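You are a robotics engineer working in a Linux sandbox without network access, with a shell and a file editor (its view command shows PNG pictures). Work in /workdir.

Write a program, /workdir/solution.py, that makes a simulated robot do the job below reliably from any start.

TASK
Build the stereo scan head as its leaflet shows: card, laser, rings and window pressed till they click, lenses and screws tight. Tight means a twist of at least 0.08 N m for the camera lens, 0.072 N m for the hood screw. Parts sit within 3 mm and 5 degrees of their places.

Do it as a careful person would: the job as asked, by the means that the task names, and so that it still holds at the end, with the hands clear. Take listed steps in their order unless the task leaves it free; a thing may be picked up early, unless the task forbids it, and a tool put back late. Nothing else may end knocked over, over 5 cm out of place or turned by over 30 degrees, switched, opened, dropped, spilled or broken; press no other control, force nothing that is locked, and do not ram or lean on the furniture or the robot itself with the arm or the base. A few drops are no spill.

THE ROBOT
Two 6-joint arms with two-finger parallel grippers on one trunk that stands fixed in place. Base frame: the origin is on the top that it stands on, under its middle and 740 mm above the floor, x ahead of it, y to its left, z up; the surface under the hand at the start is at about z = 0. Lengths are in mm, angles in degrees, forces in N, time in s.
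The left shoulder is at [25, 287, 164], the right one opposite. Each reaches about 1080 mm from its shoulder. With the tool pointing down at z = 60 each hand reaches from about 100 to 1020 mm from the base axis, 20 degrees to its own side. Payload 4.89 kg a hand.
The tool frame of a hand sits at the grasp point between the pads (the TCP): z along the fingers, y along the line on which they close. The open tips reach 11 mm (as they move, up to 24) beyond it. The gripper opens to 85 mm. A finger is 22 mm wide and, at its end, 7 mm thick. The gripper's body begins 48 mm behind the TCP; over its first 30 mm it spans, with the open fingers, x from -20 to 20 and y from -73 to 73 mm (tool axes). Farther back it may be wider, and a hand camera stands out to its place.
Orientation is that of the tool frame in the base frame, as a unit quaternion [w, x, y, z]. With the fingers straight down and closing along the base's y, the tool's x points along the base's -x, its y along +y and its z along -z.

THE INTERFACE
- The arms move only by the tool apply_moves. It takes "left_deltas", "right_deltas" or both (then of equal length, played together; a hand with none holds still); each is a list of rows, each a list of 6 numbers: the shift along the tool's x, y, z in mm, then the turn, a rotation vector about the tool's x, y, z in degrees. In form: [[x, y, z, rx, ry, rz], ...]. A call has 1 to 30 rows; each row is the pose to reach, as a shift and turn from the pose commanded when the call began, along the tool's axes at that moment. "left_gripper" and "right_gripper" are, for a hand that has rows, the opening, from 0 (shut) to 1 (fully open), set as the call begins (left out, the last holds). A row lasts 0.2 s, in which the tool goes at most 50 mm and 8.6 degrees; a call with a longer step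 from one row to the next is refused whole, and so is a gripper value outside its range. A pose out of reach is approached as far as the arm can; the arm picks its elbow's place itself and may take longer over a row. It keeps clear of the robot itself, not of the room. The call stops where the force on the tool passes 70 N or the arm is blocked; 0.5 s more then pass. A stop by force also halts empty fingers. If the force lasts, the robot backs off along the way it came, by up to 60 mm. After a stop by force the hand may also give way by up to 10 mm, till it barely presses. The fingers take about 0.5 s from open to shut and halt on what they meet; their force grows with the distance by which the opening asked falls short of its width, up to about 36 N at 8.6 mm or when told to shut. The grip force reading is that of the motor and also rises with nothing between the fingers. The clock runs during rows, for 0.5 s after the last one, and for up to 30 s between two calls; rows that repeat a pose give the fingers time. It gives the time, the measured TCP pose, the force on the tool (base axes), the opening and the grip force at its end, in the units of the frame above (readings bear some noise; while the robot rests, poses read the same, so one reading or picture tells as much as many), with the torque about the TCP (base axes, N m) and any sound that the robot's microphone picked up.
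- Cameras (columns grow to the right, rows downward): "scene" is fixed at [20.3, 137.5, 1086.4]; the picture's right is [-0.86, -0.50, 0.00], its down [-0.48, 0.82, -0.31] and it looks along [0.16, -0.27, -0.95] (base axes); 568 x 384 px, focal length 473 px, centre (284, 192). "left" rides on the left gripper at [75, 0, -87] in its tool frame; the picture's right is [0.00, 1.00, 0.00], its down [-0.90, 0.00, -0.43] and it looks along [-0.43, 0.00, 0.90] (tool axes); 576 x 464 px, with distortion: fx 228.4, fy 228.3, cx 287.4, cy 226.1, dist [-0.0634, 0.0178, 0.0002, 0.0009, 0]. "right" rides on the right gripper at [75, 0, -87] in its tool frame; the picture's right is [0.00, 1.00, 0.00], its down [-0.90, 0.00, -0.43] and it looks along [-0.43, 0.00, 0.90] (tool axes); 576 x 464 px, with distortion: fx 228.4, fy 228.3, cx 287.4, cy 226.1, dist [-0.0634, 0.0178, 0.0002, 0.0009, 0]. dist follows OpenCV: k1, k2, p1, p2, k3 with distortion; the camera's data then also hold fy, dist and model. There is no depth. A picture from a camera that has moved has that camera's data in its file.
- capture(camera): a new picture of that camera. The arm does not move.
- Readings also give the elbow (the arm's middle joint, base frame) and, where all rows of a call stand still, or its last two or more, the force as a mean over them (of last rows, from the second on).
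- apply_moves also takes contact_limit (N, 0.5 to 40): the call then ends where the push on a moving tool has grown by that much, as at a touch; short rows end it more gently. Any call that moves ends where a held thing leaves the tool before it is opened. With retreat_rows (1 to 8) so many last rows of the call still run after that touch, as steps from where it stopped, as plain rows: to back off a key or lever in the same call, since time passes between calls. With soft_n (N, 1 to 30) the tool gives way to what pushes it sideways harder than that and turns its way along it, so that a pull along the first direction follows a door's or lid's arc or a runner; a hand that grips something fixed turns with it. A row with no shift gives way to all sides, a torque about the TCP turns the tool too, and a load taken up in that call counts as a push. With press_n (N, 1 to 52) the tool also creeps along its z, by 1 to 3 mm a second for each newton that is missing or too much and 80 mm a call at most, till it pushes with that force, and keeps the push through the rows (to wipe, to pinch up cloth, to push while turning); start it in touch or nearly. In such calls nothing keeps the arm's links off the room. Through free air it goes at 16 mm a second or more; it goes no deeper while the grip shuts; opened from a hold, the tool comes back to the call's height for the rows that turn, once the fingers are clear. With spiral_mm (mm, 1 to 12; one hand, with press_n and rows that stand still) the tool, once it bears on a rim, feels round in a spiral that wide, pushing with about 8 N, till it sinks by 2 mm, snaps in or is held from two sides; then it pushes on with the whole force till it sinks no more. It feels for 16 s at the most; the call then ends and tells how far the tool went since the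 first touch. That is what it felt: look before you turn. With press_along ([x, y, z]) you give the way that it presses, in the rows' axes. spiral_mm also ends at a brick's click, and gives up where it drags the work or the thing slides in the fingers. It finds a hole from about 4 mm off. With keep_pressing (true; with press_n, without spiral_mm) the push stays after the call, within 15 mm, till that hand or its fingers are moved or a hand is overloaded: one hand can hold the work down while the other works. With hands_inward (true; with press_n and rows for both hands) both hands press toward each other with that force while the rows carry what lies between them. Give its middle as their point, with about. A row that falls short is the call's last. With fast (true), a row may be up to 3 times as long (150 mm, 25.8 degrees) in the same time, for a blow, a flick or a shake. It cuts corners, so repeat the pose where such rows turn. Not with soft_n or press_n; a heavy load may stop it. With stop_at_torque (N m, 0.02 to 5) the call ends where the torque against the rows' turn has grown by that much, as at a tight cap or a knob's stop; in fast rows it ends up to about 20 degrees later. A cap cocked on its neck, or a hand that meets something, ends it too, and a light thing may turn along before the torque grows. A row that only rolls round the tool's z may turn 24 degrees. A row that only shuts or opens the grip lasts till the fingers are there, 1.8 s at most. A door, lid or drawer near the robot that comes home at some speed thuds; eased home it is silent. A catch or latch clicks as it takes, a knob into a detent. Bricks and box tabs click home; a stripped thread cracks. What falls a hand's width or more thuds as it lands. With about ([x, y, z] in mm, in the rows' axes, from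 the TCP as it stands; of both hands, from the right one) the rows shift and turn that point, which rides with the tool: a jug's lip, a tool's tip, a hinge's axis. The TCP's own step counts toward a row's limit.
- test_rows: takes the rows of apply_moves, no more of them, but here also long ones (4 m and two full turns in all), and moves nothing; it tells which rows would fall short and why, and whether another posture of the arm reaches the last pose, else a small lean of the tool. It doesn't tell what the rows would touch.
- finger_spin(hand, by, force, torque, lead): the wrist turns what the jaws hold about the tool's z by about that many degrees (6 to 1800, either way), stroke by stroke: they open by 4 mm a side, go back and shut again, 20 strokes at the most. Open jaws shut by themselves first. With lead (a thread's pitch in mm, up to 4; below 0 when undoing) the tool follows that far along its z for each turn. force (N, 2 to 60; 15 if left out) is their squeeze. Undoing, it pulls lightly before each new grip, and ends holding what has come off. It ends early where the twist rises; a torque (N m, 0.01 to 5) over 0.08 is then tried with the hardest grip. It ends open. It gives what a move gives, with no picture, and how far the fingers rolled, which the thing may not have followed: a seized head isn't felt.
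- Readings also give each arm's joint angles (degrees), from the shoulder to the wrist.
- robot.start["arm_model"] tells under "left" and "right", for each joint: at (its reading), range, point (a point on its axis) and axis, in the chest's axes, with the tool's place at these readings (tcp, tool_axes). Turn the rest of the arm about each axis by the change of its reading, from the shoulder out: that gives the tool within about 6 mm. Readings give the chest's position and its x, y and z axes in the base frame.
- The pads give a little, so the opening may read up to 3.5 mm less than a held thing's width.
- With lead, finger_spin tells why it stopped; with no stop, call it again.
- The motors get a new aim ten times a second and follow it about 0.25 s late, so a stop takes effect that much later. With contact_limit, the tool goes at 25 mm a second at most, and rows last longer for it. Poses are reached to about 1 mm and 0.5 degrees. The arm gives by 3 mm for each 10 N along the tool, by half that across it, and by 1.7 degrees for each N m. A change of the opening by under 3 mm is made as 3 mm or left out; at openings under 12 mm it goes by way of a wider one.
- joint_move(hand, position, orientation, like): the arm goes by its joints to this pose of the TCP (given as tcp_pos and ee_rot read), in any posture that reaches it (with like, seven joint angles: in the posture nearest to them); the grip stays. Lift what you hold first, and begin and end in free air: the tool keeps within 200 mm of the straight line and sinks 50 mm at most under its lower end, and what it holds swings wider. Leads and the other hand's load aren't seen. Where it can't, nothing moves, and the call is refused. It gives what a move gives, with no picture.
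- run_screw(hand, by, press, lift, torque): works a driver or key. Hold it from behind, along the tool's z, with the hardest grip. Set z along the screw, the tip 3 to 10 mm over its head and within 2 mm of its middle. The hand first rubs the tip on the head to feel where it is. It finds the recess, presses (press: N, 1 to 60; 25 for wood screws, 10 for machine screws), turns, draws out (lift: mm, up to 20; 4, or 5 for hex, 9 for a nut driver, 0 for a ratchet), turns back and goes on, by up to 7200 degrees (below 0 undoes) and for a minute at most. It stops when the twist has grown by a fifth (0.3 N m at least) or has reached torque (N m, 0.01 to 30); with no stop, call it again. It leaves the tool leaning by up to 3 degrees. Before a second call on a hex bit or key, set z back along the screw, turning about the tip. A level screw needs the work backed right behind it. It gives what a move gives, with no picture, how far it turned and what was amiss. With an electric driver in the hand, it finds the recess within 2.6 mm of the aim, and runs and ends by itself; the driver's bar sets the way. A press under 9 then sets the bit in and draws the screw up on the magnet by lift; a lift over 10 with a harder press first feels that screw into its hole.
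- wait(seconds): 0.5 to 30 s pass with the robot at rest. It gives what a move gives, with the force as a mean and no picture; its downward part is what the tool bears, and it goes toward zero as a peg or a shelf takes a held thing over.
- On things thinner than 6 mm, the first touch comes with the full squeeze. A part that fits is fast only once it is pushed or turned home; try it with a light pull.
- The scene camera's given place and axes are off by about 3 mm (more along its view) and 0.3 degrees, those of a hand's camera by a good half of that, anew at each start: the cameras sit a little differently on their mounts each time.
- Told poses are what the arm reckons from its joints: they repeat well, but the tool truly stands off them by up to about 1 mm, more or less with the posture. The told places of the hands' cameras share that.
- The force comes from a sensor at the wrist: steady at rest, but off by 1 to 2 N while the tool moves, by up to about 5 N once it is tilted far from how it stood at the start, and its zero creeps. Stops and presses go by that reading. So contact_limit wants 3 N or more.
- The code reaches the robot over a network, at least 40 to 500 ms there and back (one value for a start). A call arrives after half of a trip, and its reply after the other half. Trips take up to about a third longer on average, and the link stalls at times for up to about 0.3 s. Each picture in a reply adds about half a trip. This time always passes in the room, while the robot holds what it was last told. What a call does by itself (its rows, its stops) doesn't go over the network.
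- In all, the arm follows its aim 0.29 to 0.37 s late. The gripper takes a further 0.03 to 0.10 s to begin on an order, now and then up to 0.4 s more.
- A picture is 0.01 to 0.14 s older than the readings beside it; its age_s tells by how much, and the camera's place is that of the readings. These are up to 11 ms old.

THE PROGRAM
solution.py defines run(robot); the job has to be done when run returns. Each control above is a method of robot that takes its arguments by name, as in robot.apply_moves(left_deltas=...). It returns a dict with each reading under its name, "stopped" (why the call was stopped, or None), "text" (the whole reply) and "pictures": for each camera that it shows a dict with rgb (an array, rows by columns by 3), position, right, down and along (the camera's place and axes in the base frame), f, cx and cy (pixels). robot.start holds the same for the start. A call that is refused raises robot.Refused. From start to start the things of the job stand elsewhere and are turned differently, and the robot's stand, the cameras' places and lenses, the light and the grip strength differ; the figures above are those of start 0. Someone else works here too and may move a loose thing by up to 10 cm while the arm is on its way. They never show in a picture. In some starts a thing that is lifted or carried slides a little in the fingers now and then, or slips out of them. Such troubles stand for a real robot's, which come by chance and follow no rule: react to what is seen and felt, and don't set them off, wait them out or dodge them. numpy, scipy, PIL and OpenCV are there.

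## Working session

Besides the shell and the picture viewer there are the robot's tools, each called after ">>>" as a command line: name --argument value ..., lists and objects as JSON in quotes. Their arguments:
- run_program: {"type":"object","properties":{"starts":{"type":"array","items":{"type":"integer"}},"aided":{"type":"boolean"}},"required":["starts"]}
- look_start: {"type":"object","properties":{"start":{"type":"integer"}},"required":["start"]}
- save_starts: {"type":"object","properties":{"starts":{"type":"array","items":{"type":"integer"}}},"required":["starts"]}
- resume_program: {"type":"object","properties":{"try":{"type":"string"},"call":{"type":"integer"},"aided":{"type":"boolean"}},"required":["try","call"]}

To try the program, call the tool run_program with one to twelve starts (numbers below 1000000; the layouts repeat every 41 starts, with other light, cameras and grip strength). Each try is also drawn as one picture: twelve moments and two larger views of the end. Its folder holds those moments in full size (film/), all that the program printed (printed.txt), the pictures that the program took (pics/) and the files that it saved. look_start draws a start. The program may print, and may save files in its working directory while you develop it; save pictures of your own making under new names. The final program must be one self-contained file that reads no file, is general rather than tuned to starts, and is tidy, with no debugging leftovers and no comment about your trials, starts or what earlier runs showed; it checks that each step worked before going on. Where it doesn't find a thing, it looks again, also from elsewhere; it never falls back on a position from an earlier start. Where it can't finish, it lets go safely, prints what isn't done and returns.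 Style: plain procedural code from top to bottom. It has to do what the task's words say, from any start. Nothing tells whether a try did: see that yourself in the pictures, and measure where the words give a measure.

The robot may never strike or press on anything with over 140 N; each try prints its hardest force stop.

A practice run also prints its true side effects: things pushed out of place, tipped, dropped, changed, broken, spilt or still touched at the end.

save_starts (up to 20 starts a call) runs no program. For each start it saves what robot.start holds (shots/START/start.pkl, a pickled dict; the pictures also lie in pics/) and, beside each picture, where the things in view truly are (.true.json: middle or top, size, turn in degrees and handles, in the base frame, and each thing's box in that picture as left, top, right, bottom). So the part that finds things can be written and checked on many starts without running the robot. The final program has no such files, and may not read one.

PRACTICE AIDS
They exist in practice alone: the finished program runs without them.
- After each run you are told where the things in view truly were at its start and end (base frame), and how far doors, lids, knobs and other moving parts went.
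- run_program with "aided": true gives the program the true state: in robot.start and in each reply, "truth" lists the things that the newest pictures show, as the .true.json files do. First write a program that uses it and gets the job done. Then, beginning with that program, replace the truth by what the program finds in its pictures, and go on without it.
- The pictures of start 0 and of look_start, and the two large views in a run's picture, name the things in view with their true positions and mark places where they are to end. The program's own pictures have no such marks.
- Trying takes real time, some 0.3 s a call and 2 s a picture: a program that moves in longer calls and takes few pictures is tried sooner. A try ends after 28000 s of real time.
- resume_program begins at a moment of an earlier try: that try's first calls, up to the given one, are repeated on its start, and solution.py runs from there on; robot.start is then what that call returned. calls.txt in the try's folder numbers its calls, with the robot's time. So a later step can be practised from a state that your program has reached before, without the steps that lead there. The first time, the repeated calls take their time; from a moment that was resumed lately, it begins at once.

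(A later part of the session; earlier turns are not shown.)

```bash
cd /workdir && cat src/e_finding.py src/f_clutter.py src/g_survey.py
```

```text
# ---------------------------------------------------------------- finding things by shape and colour

COLOURS = ("red", "copper", "yellow", "blue", "green", "dark", "hole", "grey", "slate", "steel", "metal", "light", "open")


def ramp(value, low, high):
    return np.clip((value - low) / (high - low), 0, 1)


def colours_of(shot):
    """How well each pixel fits each of COLOURS (0 to 1)."""
    if "colours" not in shot:
        red, green, blue = np.moveaxis(shot["rgb"], -1, 0)
        light, top = (red + green + blue) / 3, np.maximum(np.maximum(red, green), blue) + 0.08
        warm, sallow, cool = (red - green) / top, (green - blue) / top, (blue - red) / top
        hues = [ramp(warm, 0.25, 0.4) * ramp(sallow, 0.18, 0.08), ramp(warm, 0.14, 0.24) * ramp(sallow, 0.06, 0.15),
                ramp(sallow, 0.2, 0.35) * ramp(warm, 0.32, 0.2) * ramp(cool, -0.15, -0.3), ramp(cool, 0.33, 0.48),
                ramp(warm, -0.12, -0.27) * ramp(sallow, 0.02, 0.13)]
        plain = 1 - np.maximum.reduce(hues)
        coolness = np.ascontiguousarray(layers(shot)[..., 3])
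        around = cv2.blur(cv2.morphologyEx(cv2.blur(coolness, (3, 3)), cv2.MORPH_OPEN, np.ones((21, 21))), (9, 9))
        steel = ramp(coolness - np.maximum(around, -0.04), 0.025, 0.09) * ramp(light, 0.15, 0.3)
        tones = [ramp(light, 0.45, 0.3) * plain, ramp(light, 0.65, 0.4),
                 ramp(light, 0.1, 0.2) * ramp(light, 0.9, 0.78) * ramp(cool, -0.01, 0.06) * plain,
                 ramp(coolness, 0.05, 0.11) * ramp(light, 0.2, 0.3) * plain,
                 steel * plain, ramp(light, 0.25, 0.45) * plain, ramp(light, 0.55, 0.72) * plain,
                 ramp(light, 0.25, 0.45) * np.maximum(ramp(cool, 0.08, 0.03), ramp(light, 0.8, 0.9)) * (1 - hues[1])]
        shot["colours"] = np.stack(hues + tones)
    return shot["colours"]


def swatches(model):
    """Points on and round a thing that tell it in a picture: place, normal, colour and group.

    The groups below zero form a halo just outside the body, where the bench should show.
    """
    if "swatches" not in model:
        solids = model["solids"]
        low = np.min([solid["middle"] - solid["half"] for solid in solids], 0) - 6
        high = np.max([solid["middle"] + solid["half"] for solid in solids], 0) + 6
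        cloud = np.random.default_rng(0).uniform(low, high, (60000, 3))

        def depth(points):
            return np.min([distance_to(solid, points) for solid in solids], 0)

        cloud = cloud[(np.abs(depth(cloud) - 3) < 3) & (cloud[:, 2] > model.get("sunk", -9))]
        normals = unit(np.stack([depth(cloud + 0.01 * axis) - depth(cloud) for axis in np.eye(3)], 1))
        skin = cloud - depth(cloud)[:, None] * normals
        group = np.argmin([distance_to(solid, cloud) for solid in solids], 0)
        names = np.array([str(solid["colour"]) for solid in solids], "U8")[group]
        names[(np.abs(normals[:, 2]) > 0.01) & (np.abs(normals[:, 2]) < 0.99)] = "None"
        for index, mark in enumerate(model.get("marks", ())):
            inside = distance_to(dict(mark, half=mark["half"] + (0, 0, 99)), skin)
            level = (normals[:, 2] > 0.9) & (np.abs(skin[:, 2] - mark["middle"][2] - mark["half"][2]) < 0.5)
            names[level & (inside < 1)] = "None"
            well = level & (inside < -0.4 * mark["half"][0])
            names[well], group[well] = mark["colour"], len(solids) + index
        rows = []
        for index in np.unique(group):
            mine = np.flatnonzero((group == index) & np.isin(names, COLOURS))[:60 if index < len(solids) else 12]
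            rows.append(np.c_[skin[mine] - 0.8 * normals[mine], normals[mine],
                              [COLOURS.index(name) for name in names[mine]], [index] * len(mine)])
        if model["body"]:
            sides = np.c_[normals, -normals].argmax(1)
            for side in range(6):
                mine = np.flatnonzero(sides == side)[:24]
                rows.append(np.c_[skin[mine] + 3.5 * normals[mine], normals[mine],
                                  [COLOURS.index(model["body"])] * len(mine), [-1 - side] * len(mine)])
        model["swatches"] = np.vstack(rows)
    return model["swatches"]


def likeness(model, poses, shots, strictness=2.0):
    """How well the pictures show the thing in each of these poses (0 to 1).

    The higher the strictness, the more a single patch of the wrong colour counts.
    """
    marks, poses = swatches(model), np.asarray(poses)
    colour, group = marks[:, 6].astype(int), marks[:, 7].astype(int)
    members, halo = (group[:, None] == np.unique(group)).astype(float), group < 0
    points = marks[:, :3] @ np.swapaxes(poses[:, :3, :3], 1, 2) + poses[:, None, :3, 3]
    normals = marks[:, 3:6] @ np.swapaxes(poses[:, :3, :3], 1, 2)
    found, seen = 0.0, 0.0
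    for shot in shots:
        facing = (unit(camera(shot)[:3, 3] - points) * normals).sum(-1)
        pixels = project(shot, points)
        weight = np.where(halo, ramp(np.abs(facing), 0.45, 0.25), ramp(facing, 0.15, 0.6))
        weight *= sample(unhidden(shot), pixels)
        fits = np.empty(weight.shape)
        for index in np.unique(colour):
            fits[:, colour == index] = sample(colours_of(shot)[index], pixels[:, colour == index])
        if halo.any():
            fits[:, halo] = (1 - fits[:, halo]) * (0.5 + 0.5 * sample(colours_of(shot)[-1], pixels[:, halo]))
        found += (weight * fits) @ members
        seen += weight @ members
    say = np.minimum(seen / (3 * len(shots)), 1)
    badness = (say * (0.1 + 0.9 * found / (seen + 1e-6)) ** -strictness).sum(1) / (say.sum(1) + 1e-6)
    return ramp(say.sum(1), 0.5, 2) / (badness + 1e-6) ** (1 / strictness)


def best_shots(shots, point, count=4, aslant=0.0):
    """The pictures of one hand that show this point nearest, from about that far (mm) off its plumb line."""
    merit = []
    for shot in shots:
        way = camera(shot)[:3, 3] - point
        seen = sample(unhidden(shot), project(shot, np.array([[point]])))[0, 0]
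        merit.append(seen / np.hypot(1.5 * (np.hypot(*way[:2]) - aslant), way[2]))
    hand = shots[int(np.argmax(merit))]["hand"]
    ranked = [i for i in np.argsort(merit)[::-1] if merit[i] > 0.62 * max(merit) > 0]
    return [shots[i] for i in ranked if shots[i]["hand"] == hand][:count]


def blobs(shots, colour, height, radius, zone):
    """Middles of the blobs of that colour and size in the zone (x0, x1, y0, y1), the clearest first."""
    step = 1.0 if radius < 8 else 2.0
    grid = np.mgrid[zone[0]:zone[1]:step, zone[2]:zone[3]:step, height:height + 0.5][..., 0].transpose(1, 2, 0)
    found, seen = 0.0, 1e-4
    for shot in shots:
        pixels = project(shot, grid)
        weight = sample(unhidden(shot), pixels) * unit(camera(shot)[:3, 3] - grid)[..., 2] ** 6
        found, seen = found + weight * sample(colours_of(shot)[COLOURS.index(colour)], pixels), seen + weight
    plan_view = np.float32(found / seen)
    inner, outer = (cv2.GaussianBlur(plan_view, (0, 0), share * radius / step) for share in (0.7, 1.5))
    peaks = (inner - outer == cv2.dilate(inner - outer, np.ones((int(2 * radius / step) + 1,) * 2))) & (inner - outer > 0.04)
    return grid[peaks][np.argsort((outer - inner)[peaks])]


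def at_rest(places, rest):
    """Poses of a thing that lies in this way at these places (x, y, yaw)."""
    cosine, sine = np.cos(np.radians(places[:, 2])), np.sin(np.radians(places[:, 2]))
    ground = np.tile(np.eye(4), (len(places), 1, 1))
    ground[:, 0, 0], ground[:, 0, 1], ground[:, 1, 0], ground[:, 1, 1] = cosine, -sine, sine, cosine
    ground[:, :2, 3] = places[:, :2]
    return ground @ rest


def climb(model, rest, place, shots, steps, turning):
    """The pose near place (x, y, yaw) in which the thing is most like its pictures."""
    swing = np.degrees(1 / max(np.abs(swatches(model)[:, :3] - middle_of(model)).max(), 10))
    moves = np.array(list(itertools.product((0, -1, 1), (0, -1, 1), (0, -swing, swing) if turning else (0,))))
    for step in steps:
        for _ in range(5):
            scores = likeness(model, at_rest(place + step * moves, rest), shots, 0.3)
            place = place + step * moves[scores.argmax()]
            if scores.argmax() == 0:
                break
    return at_rest(place[None], rest)[0], scores.max()


def judge(model, pose, shots, screens=(), reaches=(6, 4, 2.5, 2)):
    """Refine the pose of a thing at rest by its edges, and score how well it fits (0 to 1)."""
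    centre = carry(pose, middle_of(model))
    turning = model.get("period") != 0 or abs(pose[2, 2]) < 0.9
    refined, share, count = fit(model, pose, shots, (3, 3, 0, 0, 0, 6 * turning), shift(*centre), reaches, screens)
    alike = likeness(model, [refined], shots)[0]
    return {"pose": refined, "alike": alike, "share": share, "score": np.sqrt(alike * share)}


def sightings(kind, shots, zone, rests, others=()):
    """Where the pictures seem to show a thing of this kind, apart from the others; the best first."""
    model, found = MODELS[kind], []
    colour, height, radius, *span = model["key"]
    spots = [spot for spot in blobs(shots, colour, height, radius, zone) if not covered(spot[None], others)][:20]
    seeds = [(spot, None) for spot in spots]
    if span:
        seeds = [((a + b) / 2, heading(a - b)) for a, b in itertools.permutations(spots, 2)
                 if abs(np.linalg.norm(a - b) - span[0]) < 12]
    spread = np.linspace(-1, 1, 3 if span or radius < 30 else 7) * max(radius / 2.5, 3)
    for (spot, bearing), rest in itertools.product(seeds, rests):
        views = best_shots(shots, spot, *model.get("views", (3,)))
        period = model.get("period", 360) if abs(rest[2, 2]) > 0.9 else 360
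        yaws = [bearing] if span else np.arange(0, max(period, 1), 18 if radius < 30 else 10)
        places = np.array(list(itertools.product(spot[0] + spread, spot[1] + spread, yaws)))
        scores = likeness(model, at_rest(places, rest), views, 0.3).reshape(-1, len(yaws)) if views else np.zeros((1, 1))
        by_yaw = scores.max(0)
        peaks = np.flatnonzero((by_yaw >= np.maximum(np.roll(by_yaw, 1), np.roll(by_yaw, -1))) & (by_yaw > 0.3))
        for index in peaks[np.argsort(-by_yaw[peaks])][:4]:
            start = places[scores[:, index].argmax() * len(yaws) + index]
            pose, alike = climb(model, rest, start, views, (3.0, 1.0), period > 0)
            if alike > 0.5:
                found.append(dict(judge(model, pose, views, screens_of(others)), kind=kind, state="loose"))
    return sorted(found, key=lambda sighting: -sighting["score"])


def screens_of(others):
    return [(pose_of(thing), MODELS[thing["kind"]]["solids"]) for thing in others]


def covered(points, others):
    """Whether one of the points lies within the outline of one of these things, seen from above."""
    column = np.vstack([points * (1, 1, 0) + height * UP for height in (4, 9, 15, 25)])
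    return any(distance_to(solid, carry(inverse(pose), column)).min() < 2.5
               for pose, solids in screens_of(others) for solid in solids)


def ribbing(pose, shot):
    """How strongly the top of the heat sink is striped along its x, and along its y."""
    grid = np.mgrid[-10:10:0.4, -10:10:0.4, 34:35][..., 0].transpose(1, 2, 0)
    face = sample(shot["rgb"], project(shot, carry(pose, grid))).sum(2)
    return [np.abs(np.diff(face.mean(axis))).mean() for axis in (0, 1)]


# ---------------------------------------------------------------- everything else on the bench

CELL, CORNER, CELLS = 6.0, np.array([-150.0, -960.0, 0.0]), (180, 320, 70)


def depth_points(first, second):
    """Points on textured surfaces above the bench, from two pictures taken side by side."""
    baseline = camera(second)[:3, 3] - camera(first)[:3, 3]
    if baseline @ camera(first)[:3, 0] < 0:
        return depth_points(second, first)
    right = unit(baseline)
    down = unit(np.cross(camera(first)[:3, 2], right))
    rows, columns = np.mgrid[-235:125, -390:310]
    ways = np.stack([columns / 228, rows / 228, np.ones(rows.shape)], -1) @ [right, down, np.cross(right, down)]
    views, usable = [], []
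    for shot in (first, second):
        pixels = project(shot, camera(shot)[:3, 3] + 100 * ways)
        views.append(np.uint8(np.clip(200 * sample(shot["rgb"], pixels), 0, 255)))
        usable.append(cv2.erode(sample(unhidden(shot), pixels), np.ones((7, 7))) > 0.5)
    matcher = cv2.StereoSGBM_create(0, 80, 5, 500, 2400, 1, 31, 12, 60, 1)
    disparity = matcher.compute(*views) / 16
    partner = np.take_along_axis(usable[1], np.clip(columns + 390 - disparity.astype(int), 0, 699), 1)
    texture = np.abs(cv2.Sobel(views[0], cv2.CV_32F, 1, 0)).max(2) > 40
    good = usable[0] & partner & texture & (disparity > 14)
    points = camera(first)[:3, 3] + ways[good] * (228 * np.linalg.norm(baseline) / disparity[good, None])
    points = points[points[:, 2] > 13]
    for centres, radii in first["arms"]:
        for centre, radius in zip(centres[0], radii):
            points = points[np.linalg.norm(points - centre, axis=1) > radius + 25]
    return points


def map_clutter():
    """Turn the points that belong to no known thing into a field of distances."""
    points = bench["points"]
    for pose, solids in screens_of(standing()) + [(np.eye(4), TRUNK)]:
        for solid in solids:
            points = points[distance_to(solid, carry(inverse(pose), points)) > 14]
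    bench["points"] = points
    counts = np.histogramdd((points - CORNER) / CELL, [np.arange(size + 1) for size in CELLS])[0]
    firm = (counts > 0) & (ndimage.uniform_filter(counts, 3) * 27 > 24)
    patches = ndimage.label(firm.any(2), np.ones((3, 3)))[0]
    area, tall = (np.bincount(patches.ravel(), firm[..., low:].any(2).ravel()) for low in (0, 8))
    firm &= ((area > 30) | (tall > 2))[patches][..., None]      # small low patches are mismatched shadows
    filled = np.logical_or.accumulate(firm[..., ::-1], 2)[..., ::-1]
    bench["clutter"] = ndimage.distance_transform_edt(~filled, CELL) - CELL / 2


def clutter_distance(points):
    cells = np.moveaxis((points - CORNER) / CELL - 0.5, -1, 0)
    return ndimage.map_coordinates(bench["clutter"], cells, order=1, mode="constant", cval=200)


# ---------------------------------------------------------------- taking stock

BENCH, MIDDLE = (-40, 660, -560, 360), np.array([320.0, -80.0, 0.0])
# Where each hand's camera looks the bench over: x, y, z and its lean towards the far side.
OUTLOOKS = {"left": [(290, 150, 390, 35), (380, 200, 300, 0), (380, 0, 300, 0), (240, 0, 300, 0),
                     (110, 0, 300, 0), (100, 200, 300, 0), (240, 200, 300, 0)],
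            "right": [(290, -300, 390, 35), (380, -380, 300, 0), (380, -190, 300, 0), (240, -190, 300, 0),
                      (100, -190, 300, 0), (240, -380, 300, 0)]}


def survey(robot):
    """Pairs of pictures from all over the bench."""
    pairs = []
    for hand in HANDS:
        set_grip(robot, hand, 9)
        for x, y, z, lean in OUTLOOKS[hand]:
            first = fingers_down((x, y, z), 0) @ turn(y=-lean) @ shift(-75, 0, 87)
            second = first @ shift(y=45 if hand == "right" else -45)
            if room(hand, [first, second], 9) > 10:
                travel(robot, hand, first)
                pairs.append([snap(robot, hand)])
                glide(robot, hand, second, 200)
                pairs[-1].append(snap(robot, hand))
        park(robot, hand)
    return pairs


def viewpoints(hand, point, height, count):
    """Free poses that show the point to the hand's camera, from headings as far apart as may be."""
    poses = [fingers_down((point[0], point[1], height), yaw) @ shift(x=-30) for yaw in range(-180, 180, 20)]
    poses = [pose for pose in poses if room(hand, [pose], opening(hand), held[hand]) > 15]
    poses.sort(key=lambda pose: solve_arm(hand, pose)[5])
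    if len(poses) > count:
        poses = [poses[int((i + 0.5) * len(poses) / count)] for i in range(count)]
    return poses[::-1] if joints(hand)[5] > 0 else poses


def calibrate(robot, hand, targets, shots):
    """Find how the camera sits on its mount, by looking at one thing from all sides."""
    for target in targets:
        poses = viewpoints(hand, target["pose"][:3, 3], 95, 4)
        if len(poses) < 4 or np.ptp([solve_arm(hand, pose)[5] for pose in poses]) < 120:
            continue
        views = best_shots([shot for shot in shots if shot["hand"] == hand], target["pose"][:3, 3], 3)
        for pose in poses:
            travel(robot, hand, pose)
            views.append(snap(robot, hand))
        _, share, _ = fit(MODELS[target["kind"]], target["pose"], views, (4, 4, 0, 0, 0, 2),
                          reaches=(10, 7, 4, 3, 2, 2), calibrate=True)
        note("calibrated", hand, target["kind"], round(share, 2), untwist(mount[hand]))
        if share > 0.45:
            return
        mount[hand] = np.eye(4)


def rests_of(kind):
    """The ways in which a thing may be lying: only one that has been dropped is not as usual."""
    return MODELS[kind]["rests"][:None if kind in bench["dropped"] else 1]


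def recognise(kind, shots, zone, rests):
    """Add the things of this kind that the pictures show and that are not yet accounted for."""
    model, others = MODELS[kind], standing()
    found = sightings(kind, shots, zone, rests, others)
    if kind == "card":
        found = [sighting for sighting in found if sighting["pose"][2, 2] < 0.9] + cards_in_holder(shots)
    for sighting in found:
        spots = carry(sighting["pose"], balls_of(model)[:, :3])
        if sighting["pose"][2, 2] != model["rests"][0][2, 2]:
            sighting["score"] *= 0.93
        if clutter_distance(spots * (1, 1, 0) + 78 * UP).min() < 12:
            sighting["score"] *= 0.6
        if any(name == kind and np.linalg.norm(spots.mean(0) - spot) < 15 for name, spot in bench["mirages"]):
            sighting["score"] = 0.0
    for sighting in sorted(found, key=lambda sighting: -sighting["score"]):
        wanted = model["count"] > sum(thing["kind"] == kind for thing in things)
        beside = [other for other in standing() if (kind, other["kind"]) != ("card", "holder")]
        if wanted and sighting["score"] > model.get("sure", 0.6) and not covered(core_of(sighting), beside):
            note("found", kind, sighting["score"], sighting["pose"][:3, 3], sighting["pose"][:3, 2])
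            things.append(sighting)


def core_of(thing):
    """Points along the middle of a thing."""
    model = MODELS[thing["kind"]]
    return carry(thing["pose"], (balls_of(model)[:, :3] + middle_of(model)) / 2)


def cards_in_holder(shots):
    """The ways in which the card may stand in the holder's slot, with their scores."""
    found = []
    for holder in [thing for thing in things if thing["kind"] == "holder"]:
        views = best_shots(shots, holder["pose"][:3, 3], *MODELS["card"]["views"])
        for first, second in itertools.product((0, 180), repeat=2) if views else ():
            pose = holder["pose"] @ turn(z=first) @ shift(0, -24.6, 4) @ turn(z=second)
            sighting = judge(MODELS["card"], pose, views, screens_of([holder]))
            found.append(dict(sighting, kind="card", state="loose", pose=pose, holder=holder))
    return found


def take_stock(robot):
    """Look the whole bench over: find the head, the loose things and whatever else stands about."""
    first_time = bench["clutter"] is None
    pairs = survey(robot)
    shots = [shot for pair in pairs for shot in pair if shot["tool"][2, 2] < -0.95]
    things[:] = [thing for thing in things if thing["state"] != "loose"]
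    bench.update(points=np.vstack([depth_points(*pair) for pair in pairs]), fixtures=[])
    if first_time:
        map_clutter()
        targets = []
        for kind in ("chassis", "ring"):
            found = sightings(kind, shots[::2], BENCH, MODELS[kind]["rests"][:1])
            targets += sorted(found, key=lambda sighting: -sighting["share"])[:MODELS[kind]["count"]]
        for hand in HANDS:
            calibrate(robot, hand, [target for target in targets if target["share"] > 0.4], shots)
        bench["points"] = np.vstack([depth_points(*pair) for pair in pairs])
    elif fitted():
        find_head(best_shots(shots, head_pose()[:3, 3], 6))
    map_clutter()
    for kind in ("chassis", "hood", "holder", "driver", "card", "module", "laser", "window", "ring", "lens", "sink",
                 "screw"):
        if MODELS[kind]["count"] > sum(thing["kind"] == kind for thing in things):
            recognise(kind, shots, BENCH, rests_of(kind))
    map_clutter()


def look_round(robot, point, count=3):
    """Pictures of the bench round a point, by the hand that gets the better views of it."""
    options = []
    for hand, pull in itertools.product(HANDS, (0.0, 0.25, 0.5)):
        poses = viewpoints(hand, point + pull * (MIDDLE - point), 170, count)
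        merit = len(poses) - 4 * pull - 0.8 * (held[hand] is not None) - np.linalg.norm(tool(hand)[:3, 3] - point) / 2000
        options.append((merit, hand, poses))
    _, hand, poses = max(options, key=lambda option: option[0])
    if held[hand] is None:
        set_grip(robot, hand, 9)
    shots = []
    for pose in poses:
        travel(robot, hand, pose)
        shots.append(snap(robot, hand))
    return shots


def seek(robot, thing):
    """A thing is not where it was: look for it round its last place."""
    kind, point = thing["kind"], carry(thing["pose"], middle_of(MODELS[thing["kind"]]))
    shots = look_round(robot, point * (1, 1, 0))
    forget(thing)
    if fitted() and np.linalg.norm(head_pose()[:3, 3] - point) < 200:
        track_head(shots)
    zone = (point[0] - 240, point[0] + 240, point[1] - 240, point[1] + 240)
    if kind == "card":
        things[:] = [other for other in things if other["kind"] != "holder"]
        recognise("holder", shots, zone, MODELS["holder"]["rests"])
    recognise(kind, shots, zone, rests_of(kind))
    map_clutter()


# ---------------------------------------------------------------- keeping track of the head

def fitted():
    return sorted([thing for thing in things if thing["state"] == "fitted"], key=lambda thing: thing["rank"])


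def head_pose():
    return fitted()[0]["pose"]


def add_to_head(thing, seat):
    """Count the thing as part of the head, and rebuild the model of what the head looks like."""
    thing.update(pose=head_pose() @ seat if fitted() else thing["pose"], rank=thing.get("rank", len(fitted())))
    thing.update(state="fitted", seat=seat)
    parts, kinds = fitted(), [part["kind"] for part in fitted()]
    model = {"solids": [], "marks": [], "body": None if "hood" in kinds else "grey"}
    for part in parts[kinds.index("hood") if "hood" in kinds else 0:]:
        for key in ("solids", "marks"):
            model[key] += [dict(solid, middle=solid["middle"] + part["seat"][:3, 3],
                                edged=solid["edged"] and part["kind"] in ("chassis", "hood", "ring"))
                           for solid in MODELS[part["kind"]].get(key, ())]
    if "hood" in kinds:
        model["solids"][0] = block(234, 58, 0, LEDGE + HOOD_TOP, "light", corner=2)
    MODELS["head"] = model


def track_head(shots, guesses=()):
    """Follow the head by its edges, from its last pose or the guesses. Tells whether it was there."""
    results = []
    for guess in [head_pose(), *guesses]:
        pose, share, count = fit(MODELS["head"], guess, shots, (3, 3, 0, 0, 0, 2), reaches=(7, 4, 2.5, 2),
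                                 screens=shots[0]["load"] if len(shots) == 1 else ())
        results.append((share * (count > 60) + 0.06 * (not results), pose))
        if results[-1][0] > 0.9:
            break
    share, pose = max(results, key=lambda result: result[0])
    note("head", share, len(results), count, untwist(inverse(head_pose()) @ pose))
    if share > 0.6:
        for part in fitted():
            part["pose"] = pose @ part["seat"]
    return share > 0.6


def find_head(shots):
    """Search the pictures for the head, within a hand's length of its last pose and turned any way."""
    model, (x, y), yaw = MODELS["head"], head_pose()[:2, 3], heading(head_pose()[:3, 0])
    offsets, best = np.arange(-110, 111, 10), []
    for swing in range(0, 360, 8):
        places = np.array(list(itertools.product(x + offsets, y + offsets, [yaw + swing])))
        scores = likeness(model, at_rest(places, shift()), shots[:3], 0.3)
        best.append((scores.max(), *places[scores.argmax()]))
    guesses = [climb(model, shift(), np.array(place[1:]), shots[:3], (3.0, 1.0), True)[0] for place in sorted(best)[-4:]]
    return track_head(shots, [guess @ turn(z=flip) for guess in guesses[::-1] for flip in (0, 180)])


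def see_head(robot, shot):
    """Update the head's pose from this picture; if it is not there, look for it."""
    nearby = [head_pose() @ shift(x, y) for x, y in ((5, 0), (-5, 0), (0, 6), (0, -6), (11, 0), (-11, 0))]
    if not track_head([shot], nearby):
        if not find_head(look_round(robot, head_pose()[:3, 3])):
            raise Trouble("the head is not where it was")
        map_clutter()
```

```bash
cd /workdir && cat src/h_grips.py src/i_handling.py
```

```text
# ---------------------------------------------------------------- choosing grips

# How a part is held for fitting: the height of the finger tips on it, its width between them, how far that
# lies off its middle, and the step between the headings of the hand that suit it.
GRIPS = {"chassis": (7, 50, 0, 180), "card": (17, 5.6, -2, 180), "sink": (16, 25, 0, 90), "laser": (20, 20, 0, 15),
         "module": (14, 28.6, 0, 90), "hood": (18, 58, 0, 180), "screw": (21, 9, 0, 15), "lens": (27, 27, 0, 15),
         "ring": (1.5, 52, 0, 15), "window": (3, 26, 0, 15)}
# How a lying part is held across its axis: where along it, its width there, and the tips' height over the bench.
SIDE_GRIPS = {"laser": (4, 20, 4), "lens": (10, 24.8, 5), "screw": (5, 5, 0), "sink": (8, 25, 4),
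              "module": (8, 28.6, 4), "window": (3, 26, 4)}
STROKES = {"screw": 70, "lens": 100}    # how far the hand rolls in one stroke of screwing a part in
STAND_OFF = 50.0


def height_of(kind):
    return max(solid["middle"][2] + solid["half"][2] for solid in MODELS[kind]["solids"])


def top_grip(kind, yaw, along=0.0):
    """The tool's pose, in the part's frame, that holds it for fitting."""
    tip, width, offset, _ = GRIPS[kind]
    return shift(along, offset, tip + tip_reach(width)) @ turn(z=yaw) @ turn(y=180)


def pinch(point, yaw, width, lean, bite):
    """A leaning tool pose whose lowest finger corners are bite below the point that they pinch."""
    slope, side = np.tan(np.radians(abs(lean))) + 1e-6, np.sign(lean)
    offset = (min(bite / slope, 22 * np.hypot(1, slope) - bite * slope) - bite * slope) / 2
    corner = fingers_down(point - bite * UP, yaw) @ shift(x=-side * offset) @ turn(y=lean)
    return corner @ shift(side * 11, 0, -tip_reach(width))


def bench_grips(thing):
    """The ways to take hold of a thing as it lies: the tool's pose, the width, and how awkward that is."""
    kind, pose = thing["kind"], thing["pose"]
    tip, width, offset, step = GRIPS[kind]
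    length, leans, grips = height_of(kind), (-20, 20, -40, 40), []
    if abs(pose[2, 2]) > 0.9:
        upright = pose[2, 2] > 0
        bite = min(8.0, (length - tip) / 2) if upright else 4.0
        for along, yaw in itertools.product((0, -35, 35) if kind in ("hood", "chassis") else (0,), range(0, 360, step)):
            point = carry(pose, (along, offset, tip + bite if upright else min(length / 2, 10)))
            if upright:
                grips.append((pose @ top_grip(kind, yaw, along), width, abs(along) / 10))
            for lean in leans if upright else (0, *leans):
                if yaw % 45 == 0:
                    across = width if upright else SIDE_GRIPS.get(kind, (0, width))[1]
                    grips.append((pinch(point, heading(pose[:3, 0]) + yaw, across, lean, bite), across, 6 + abs(lean) / 8))
    elif kind in SIDE_GRIPS:
        along, width, tip = SIDE_GRIPS[kind]
        point, middle, yaw = carry(pose, (0, 0, along)), carry(pose, (0, 0, length / 2)), heading(pose[:3, 2])
        for flip, lean in itertools.product((0, 180), (0, *leans)):
            low = min(tip, 2) if lean else tip
            grips.append((pinch(point, yaw + flip, width, lean, point[2] - low), width, flip / 60 + abs(lean) / 4))
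            grips.append((pinch(middle, yaw + flip + 90, length, lean, middle[2] - min(tip, 2)), length, 16 + abs(lean) / 8))
    return grips


def comfort(hand, pose):
    """From 0 at a joint's limit to 1 where all joints are well inside their ranges."""
    posture = solve_arm(hand, pose)
    return ramp(np.minimum(posture - JOINT_LOW, JOINT_HIGH - posture).min(), 0, 20)


def fitting_poses(hand, kind, seat, grasp):
    """Merits and tool poses, the best first, in which the hand can set a part, held like this, into its seat."""
    options, half = [], STROKES.get(kind, 0) / 2
    if grasp[2, 2] > -0.9:
        return options
    for yaw in range(0, 360, MODELS[kind].get("period", 360) or 15):
        pose = head_pose() @ seat @ turn(z=yaw) @ inverse(grasp)
        poses = [shift(z=rise) @ pose for rise in (1.5, 25, STAND_OFF + 30)]
        poses += [poses[0] @ turn(z=share * half) for share in (-1, -0.5, 0.5, 1) if half]
        free = room(hand, poses, GRIPS[kind][1] + (11 if half else 6))
        if free > 0.3:
            options.append((min(free, 8) + 3 * comfort(hand, pose), pose))
    return sorted(options, key=lambda option: -option[0])


def can_fit(hand, kind, seat):
    return any(fitting_poses(hand, kind, seat, inverse(top_grip(kind, yaw))) for yaw in (0, 90, 180, 270)
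               if yaw % GRIPS[kind][3] == 0 and yaw < max(MODELS[kind].get("period", 360), 1))


def grasp_of(thing, pose):
    """The thing's pose in the frame of a tool that takes it at pose; a round thing counts as squarely held."""
    grasp = inverse(pose) @ thing["pose"]
    if MODELS[thing["kind"]].get("period") == 0 and grasp[2, 2] < -0.9:
        grasp = grasp @ turn(z=heading(grasp[1, :3]) - 90)
    return grasp


def ways_to_take(thing, seat=None):
    """The free grips on a thing, the best first. Those that lead to its seat sooner count for more."""
    kind, ways, fits = thing["kind"], [], {}
    able = {hand: seat is not None and can_fit(hand, kind, seat) for hand in HANDS}
    for hand, (pose, width, awkward) in itertools.product(HANDS, bench_grips(thing)):
        if solve_arm(hand, pose) is None or awkward > 5 and any(way["direct"] for way in ways):
            continue
        grasp = grasp_of(thing, pose)
        path = [pose @ shift(z=-back) for back in (0, 12, 25, STAND_OFF)]
        for margin in (16, 8):
            free = room(hand, path, width + margin, skip=[thing])
            if free > 1.5:
                break
        if free <= 1.5:
            continue
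        merit = min(free, 8) + margin / 2 - awkward + 3 * comfort(hand, pose) - np.abs(solve_arm(hand, pose) - joints(hand)).max() / 90
        key = (hand, *np.round(grasp[:3].ravel(), 1) + 0.0)
        if able[hand] and grasp[2, 2] < -0.99 and key not in fits:
            fits[key] = fitting_poses(hand, kind, seat, grasp)
        passable = able[OTHER[hand]] and abs(thing["pose"][2, 2]) < 0.9 and awkward < 4
        merit += 30 + fits[key][0][0] if fits.get(key) else 15 * passable
        merit -= 14 * sum(side == hand and np.abs(untwist(inverse(tried) @ pose)).max() < 12
                          for side, tried in bench["misses"])
        ways.append({"merit": merit, "hand": hand, "pose": pose, "width": width, "opening": width + margin,
                     "direct": bool(fits.get(key)), "ready": bool(fits.get(key)) or passable})
    return sorted(ways, key=lambda way: -way["merit"])


def free_spots(near):
    """Points on the middle of the bench, those with most room round them and nearest to a point first."""
    spots = np.mgrid[160:501:20, -400:141:20, 0:1].reshape(3, -1).T.astype(float)
    free = clutter_distance(spots + 8 * UP)
    for pose, solids in screens_of(standing()):
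        for solid in solids:
            free = np.minimum(free, distance_to(solid, carry(inverse(pose), spots + 8 * UP)))
    merit = np.minimum(free, 60) - np.linalg.norm(spots[:, :2] - near[:2], axis=1) / 12
    return spots[np.argsort(-merit)]


def meeting(giver, seat):
    """Poses in which the giver shows its load and the other hand takes it for fitting, or None."""
    thing, taker = held[giver], OTHER[giver]
    kind, side, best = thing["kind"], 1 if taker == "left" else -1, (-np.inf, None)
    width, mine = GRIPS[kind][1] + 14, gripper_balls(thing["width"] + 12)
    grips = []
    for yaw in range(0, 360, 90):
        grip = top_grip(kind, yaw + heading(thing["grasp"][1, :3]) * (GRIPS[kind][3] < 90))
        theirs = gripper_balls(width)
        apart = gaps(carry(thing["grasp"] @ grip, theirs[:, :3]), theirs[:, 3], mine[:, :3], mine[:, 3])
        if apart > 1.5 and abs((thing["grasp"] @ grip)[1, 1]) < 0.5 and fitting_poses(taker, kind, seat, inverse(grip)):
            grips.append(grip)
    for spot, height in itertools.product(free_spots(MIDDLE + (0, 80, 0))[:40:8], (100, 140, 190)):
        for swing, rise, spin, grip in itertools.product((0, -30, 30, -60, 60), (45, 20, 0), range(0, 360, 45), grips):
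            part = shift(*spot + height * UP) @ turn(z=side * 90 + swing) @ turn(y=90 - rise) @ turn(z=spin)
            shown, taking = part @ inverse(thing["grasp"]), part @ grip
            postures = [solve_arm(giver, shown), solve_arm(taker, taking), solve_arm(taker, taking @ shift(z=-STAND_OFF))]
            if any(posture is None for posture in postures):
                continue
            merit = 10 * min(comfort(giver, shown), comfort(taker, taking)) - 6 * max(shown[2, 2], taking[2, 2])
            merit -= (np.abs(postures[0] - joints(giver)).max() + abs(postures[1][5])) / 90
            if merit > best[0] and room(giver, [shown], thing["width"] + 12, thing) > 18:
                arms = [arm_balls(hand, posture, 40) for hand, posture in zip((giver, taker), postures)]
                apart = min(gaps(one[0][:, :one[2]], one[1][:one[2]], two[0][0], two[1])[0] for one, two in (arms, arms[::-1]))
                if apart > 30 and room(taker, [taking, taking @ shift(z=-STAND_OFF)], width) > 18:
                    best = (merit, (shown, grip))
        if best[1]:
            break
    return best[1]


# ---------------------------------------------------------------- taking things and putting them down

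def look_closely(thing, shot):
    """Correct a loose thing's pose from a close picture. Tells whether it is there."""
    kind, pose = thing["kind"], thing["pose"]
    model, others = MODELS[kind], standing(thing)
    middle, guesses = carry(pose, middle_of(model)), [pose]
    if "holder" in thing:
        there = look_closely(thing["holder"], shot)
        found = cards_in_holder([shot]) if there else [{"score": 0}]
    else:
        if kind in ("chassis", "hood", "holder"):
            guesses = [pose @ shift(x=along) @ turn(z=flip) for along in (0, -5, 5) for flip in (0, 180)]
        elif abs(pose[2, 2]) < 0.9:
            guesses.append(shift(*middle) @ turn(z=180) @ shift(*-middle) @ pose)
        found = [judge(model, guess, [shot], screens_of(others)) for guess in guesses]
        if kind not in ("chassis", "hood", "holder"):
            zone = (middle[0] - 45, middle[0] + 45, middle[1] - 45, middle[1] + 45)
            rest = min(model["rests"], key=lambda rest: np.linalg.norm(rest[2, :3] - pose[2, :3]))
            found += sightings(kind, [shot], zone, [rest], others)
    trust = 0.12 if kind in ("chassis", "hood") else 0.02
    best = max(found, key=lambda sighting: sighting["score"] + trust * (sighting is found[0]))
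    note("close", kind, np.array([sighting["score"] for sighting in found]), best.get("alike"), untwist(inverse(pose) @ best.get("pose", pose)))
    if best["score"] < model.get("sure", 0.6) - 0.1:
        return False
    thing["pose"] = best["pose"]
    if kind == "sink" and pose[2, 2] > 0.9:
        along_x, along_y = ribbing(thing["pose"], shot)
        note("ribs", along_x, along_y)
        thing["pose"] = thing["pose"] @ turn(z=90 * (along_x > along_y))
    return True


def check_grasp(hand, shots):
    """Correct how a thing sits in the fingers, in case it has slid."""
    thing, pivot = held[hand], tool(hand) @ shift(z=15)
    model, results = MODELS[thing["kind"]], []
    screens = [(tool(side), gripper_solids(opening(side))) for side in HANDS]
    for x, z, tilt in [(0, 0, 0), (0, 4, 0), (0, 9, 0), (4, 0, 0), (-4, 0, 0), (0, 0, 10), (0, 0, -10)]:
        guess = pivot @ shift(x, 0, z) @ turn(y=tilt) @ inverse(pivot) @ pose_of(thing)
        pose, share, count = fit(model, guess, shots, (1.5, 0.2, 1.5, 0.3, 3, 0.5), pivot, (4, 3, 2, 2), screens)
        results.append((share * (count > 14) + 0.08 * (not results), pose))
    share, pose = max(results, key=lambda result: result[0])
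    change = untwist(inverse(pivot) @ pose @ inverse(pose_of(thing)) @ pivot)
    note("grasp", thing["kind"], np.array([result[0] for result in results]), count, change)
    if thing.pop("passed", False):
        pose, share, count = fit(model, pose_of(thing), shots, (1.5, 0, 0, 0, 0, 0), pivot, (4, 3, 2, 2), screens)
        note("passed", share, untwist(inverse(pivot) @ pose @ inverse(pose_of(thing)) @ pivot))
        thing["grasp"] = inverse(tool(hand)) @ pose if share > 0.4 else thing["grasp"]
    elif share > 0.5 and (np.abs(change) > (1.6, 9, 2.5, 9, 3.5, 9)).any():
        note("SLID")
        return
        thing["grasp"] = inverse(tool(hand)) @ pivot @ twist(change * (1, 0, 1, 0, 1, 0)) @ inverse(pivot) @ pose_of(thing)


def shut_on(robot, hand, width):
    """Close the fingers. Tells whether they met something of that width."""
    set_grip(robot, hand, 0)
    if opening(hand) > width + 2:
        play(robot, hand, [aim[hand]] * 2)
    return max(width - 3.5, 2) < opening(hand) < width + 2


def release(robot, hand, margin):
    """Open the fingers by a margin. Returns the thing they held, with its last pose."""
    thing = held[hand]
    thing.update(pose=pose_of(thing), state="loose")
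    held[hand] = None
    set_grip(robot, hand, opening(hand) + margin)
    return thing


def approach(robot, thing, seat):
    """Bring a hand over a thing and look at it. Returns the way to take it, or None if it isn't there."""
    for attempt in range(4):
        ways = ways_to_take(thing, seat)
        if not ways:
            raise Trouble(f"there is no room to take the {thing['kind']}")
        way = ways[0]
        if attempt:
            near = [other for other in ways if other["hand"] == hand and other["merit"] > way["merit"] - 6
                    and np.abs(untwist(inverse(hover) @ other["pose"]) - (0, 0, STAND_OFF, 0, 0, 0)).max() < 9]
            if near:
                return near[0]
        hand, hover = way["hand"], way["pose"] @ shift(z=-STAND_OFF)
        note("way", thing["kind"], hand, way["merit"], way["direct"], way["opening"], angle_between(hover[:3, 2], -UP))
        set_grip(robot, hand, way["opening"])
        travel(robot, hand, hover)
        if not look_closely(thing, snap(robot, hand)):
            return None
    raise Trouble(f"the {thing['kind']} does not keep still")


def take(robot, thing, way):
    """Lower the hand over a thing, grip it and lift it."""
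    hand, pose, kind = way["hand"], way["pose"], thing["kind"]
    if abs(opening(hand) - way["opening"]) > 3:
        set_grip(robot, hand, way["opening"])
    glide(robot, hand, pose @ shift(z=-STAND_OFF + 8))
    glide(robot, hand, pose @ shift(z=-5), 40, contact_limit=5)
    if np.linalg.norm(tool(hand)[:3, 3] - pose[:3, 3]) < 7:
        glide(robot, hand, pose @ shift(z=4 if way["width"] < 5.5 else 0.3), 7, contact_limit=3)
    short = (inverse(tool(hand)) @ pose)[2, 3]
    note("short", short)
    if short > 2.5 or not shut_on(robot, hand, way["width"]):
        set_grip(robot, hand, way["opening"])
        glide(robot, hand, pose @ shift(z=-STAND_OFF), 60)
        bench["misses"].append((hand, pose))
        raise Trouble(f"the {hand} hand missed the {kind}")
    thing.update(grasp=grasp_of(thing, pose @ shift(*(inverse(pose) @ tool(hand))[:3, 3] * (1, 0, 1))),
                 ground=pose @ grasp_of(thing, pose), state="held", width=opening(hand))
    thing.pop("holder", None)
    held[hand] = thing
    glide(robot, hand, pose @ shift(z=-STAND_OFF), 60)
    check_grasp(hand, [snap(robot, hand)])


def fetch(robot, thing, seat=None):
    """Pick a loose thing up, or else find out where it has gone."""
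    way = None if thing.get("astray") else approach(robot, thing, seat)
    if way is None:
        seek(robot, thing)
    else:
        take(robot, thing, way)


def lay_down(robot, hand, pose):
    """Set the thing in this hand down on the bench, at pose."""
    thing = held[hand]
    goal = pose @ inverse(thing["grasp"])
    travel(robot, hand, shift(z=STAND_OFF + 5) @ goal)
    glide(robot, hand, shift(z=14) @ goal, 60, contact_limit=5)
    glide(robot, hand, shift(z=-2) @ goal, 12, contact_limit=3)
    release(robot, hand, 14)
    thing.update(pose=pose, misfit=False)
    glide(robot, hand, aim[hand] @ shift(z=-STAND_OFF), 60)


def places_for(hand, swings):
    """Free poses on the bench for the thing in this hand, lying as it last did; the nearest first."""
    thing = held[hand]
    middle = carry(thing["ground"], middle_of(MODELS[thing["kind"]])) * (1, 1, 0)
    for spot, swing in itertools.product(free_spots(middle)[:160], swings):
        pose = shift(*spot) @ turn(z=swing) @ shift(*-middle) @ thing["ground"]
        goal = pose @ inverse(thing["grasp"])
        if room(hand, [goal, goal @ shift(z=-STAND_OFF), shift(z=STAND_OFF) @ goal], thing["width"] + 14) > 4:
            balls = balls_of(MODELS[thing["kind"]])
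            points = carry(pose, balls[:, :3])
            free = [distance_to(solid, carry(inverse(place), points)) for place, solids in screens_of(standing()) for solid in solids]
            if (np.min([clutter_distance(points), *free], 0) - balls[:, 3]).min() > 10:
                yield pose


def put_aside(robot, hand, suits=lambda pose: True):
    """Put the thing in this hand down, if possible in a pose that suits."""
    places = places_for(hand, (0, -30, 30, -60, 60, -90, 90, 180))
    first = next(places, None)
    if first is None:
        raise Trouble(f"there is no free place for the {held[hand]['kind']}")
    lay_down(robot, hand, next(filter(suits, itertools.chain([first], itertools.islice(places, 120))), first))


def hand_over(robot, giver, shown, grip):
    """Pass the thing to the other hand, which takes it by its top."""
    thing, taker = held[giver], OTHER[giver]
    width = GRIPS[thing["kind"]][1]
    set_grip(robot, taker, width + 14)
    travel(robot, giver, shown)
    check_grasp(giver, [snap(robot, giver)])
    travel(robot, taker, pose_of(thing) @ grip @ shift(z=-STAND_OFF), alone=False)
    check_grasp(giver, [snap(robot, giver), snap(robot, taker)])
    pose = pose_of(thing) @ grip
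    glide(robot, taker, pose @ shift(z=-22), 80)
    glide(robot, taker, pose, 25, contact_limit=5)
    note("handover", untwist(inverse(pose) @ tool(taker)))
    taken = np.linalg.norm(tool(taker)[:3, 3] - pose[:3, 3]) < 2.5 and shut_on(robot, taker, width)
    if taken:
        release(robot, giver, 12)
        held[taker] = thing
        thing.update(state="held", passed=True, width=opening(taker), grasp=inverse(grip), ground=shift(*pose[:2, 3]))
        thing["grasp"] = grasp_of(dict(thing, pose=pose @ inverse(grip)), pose)
    else:
        set_grip(robot, taker, width + 14)
    glide(robot, taker, pose @ shift(z=-STAND_OFF), 80)
    if not taken:
        raise Trouble(f"the {taker} hand missed the {thing['kind']}")
```

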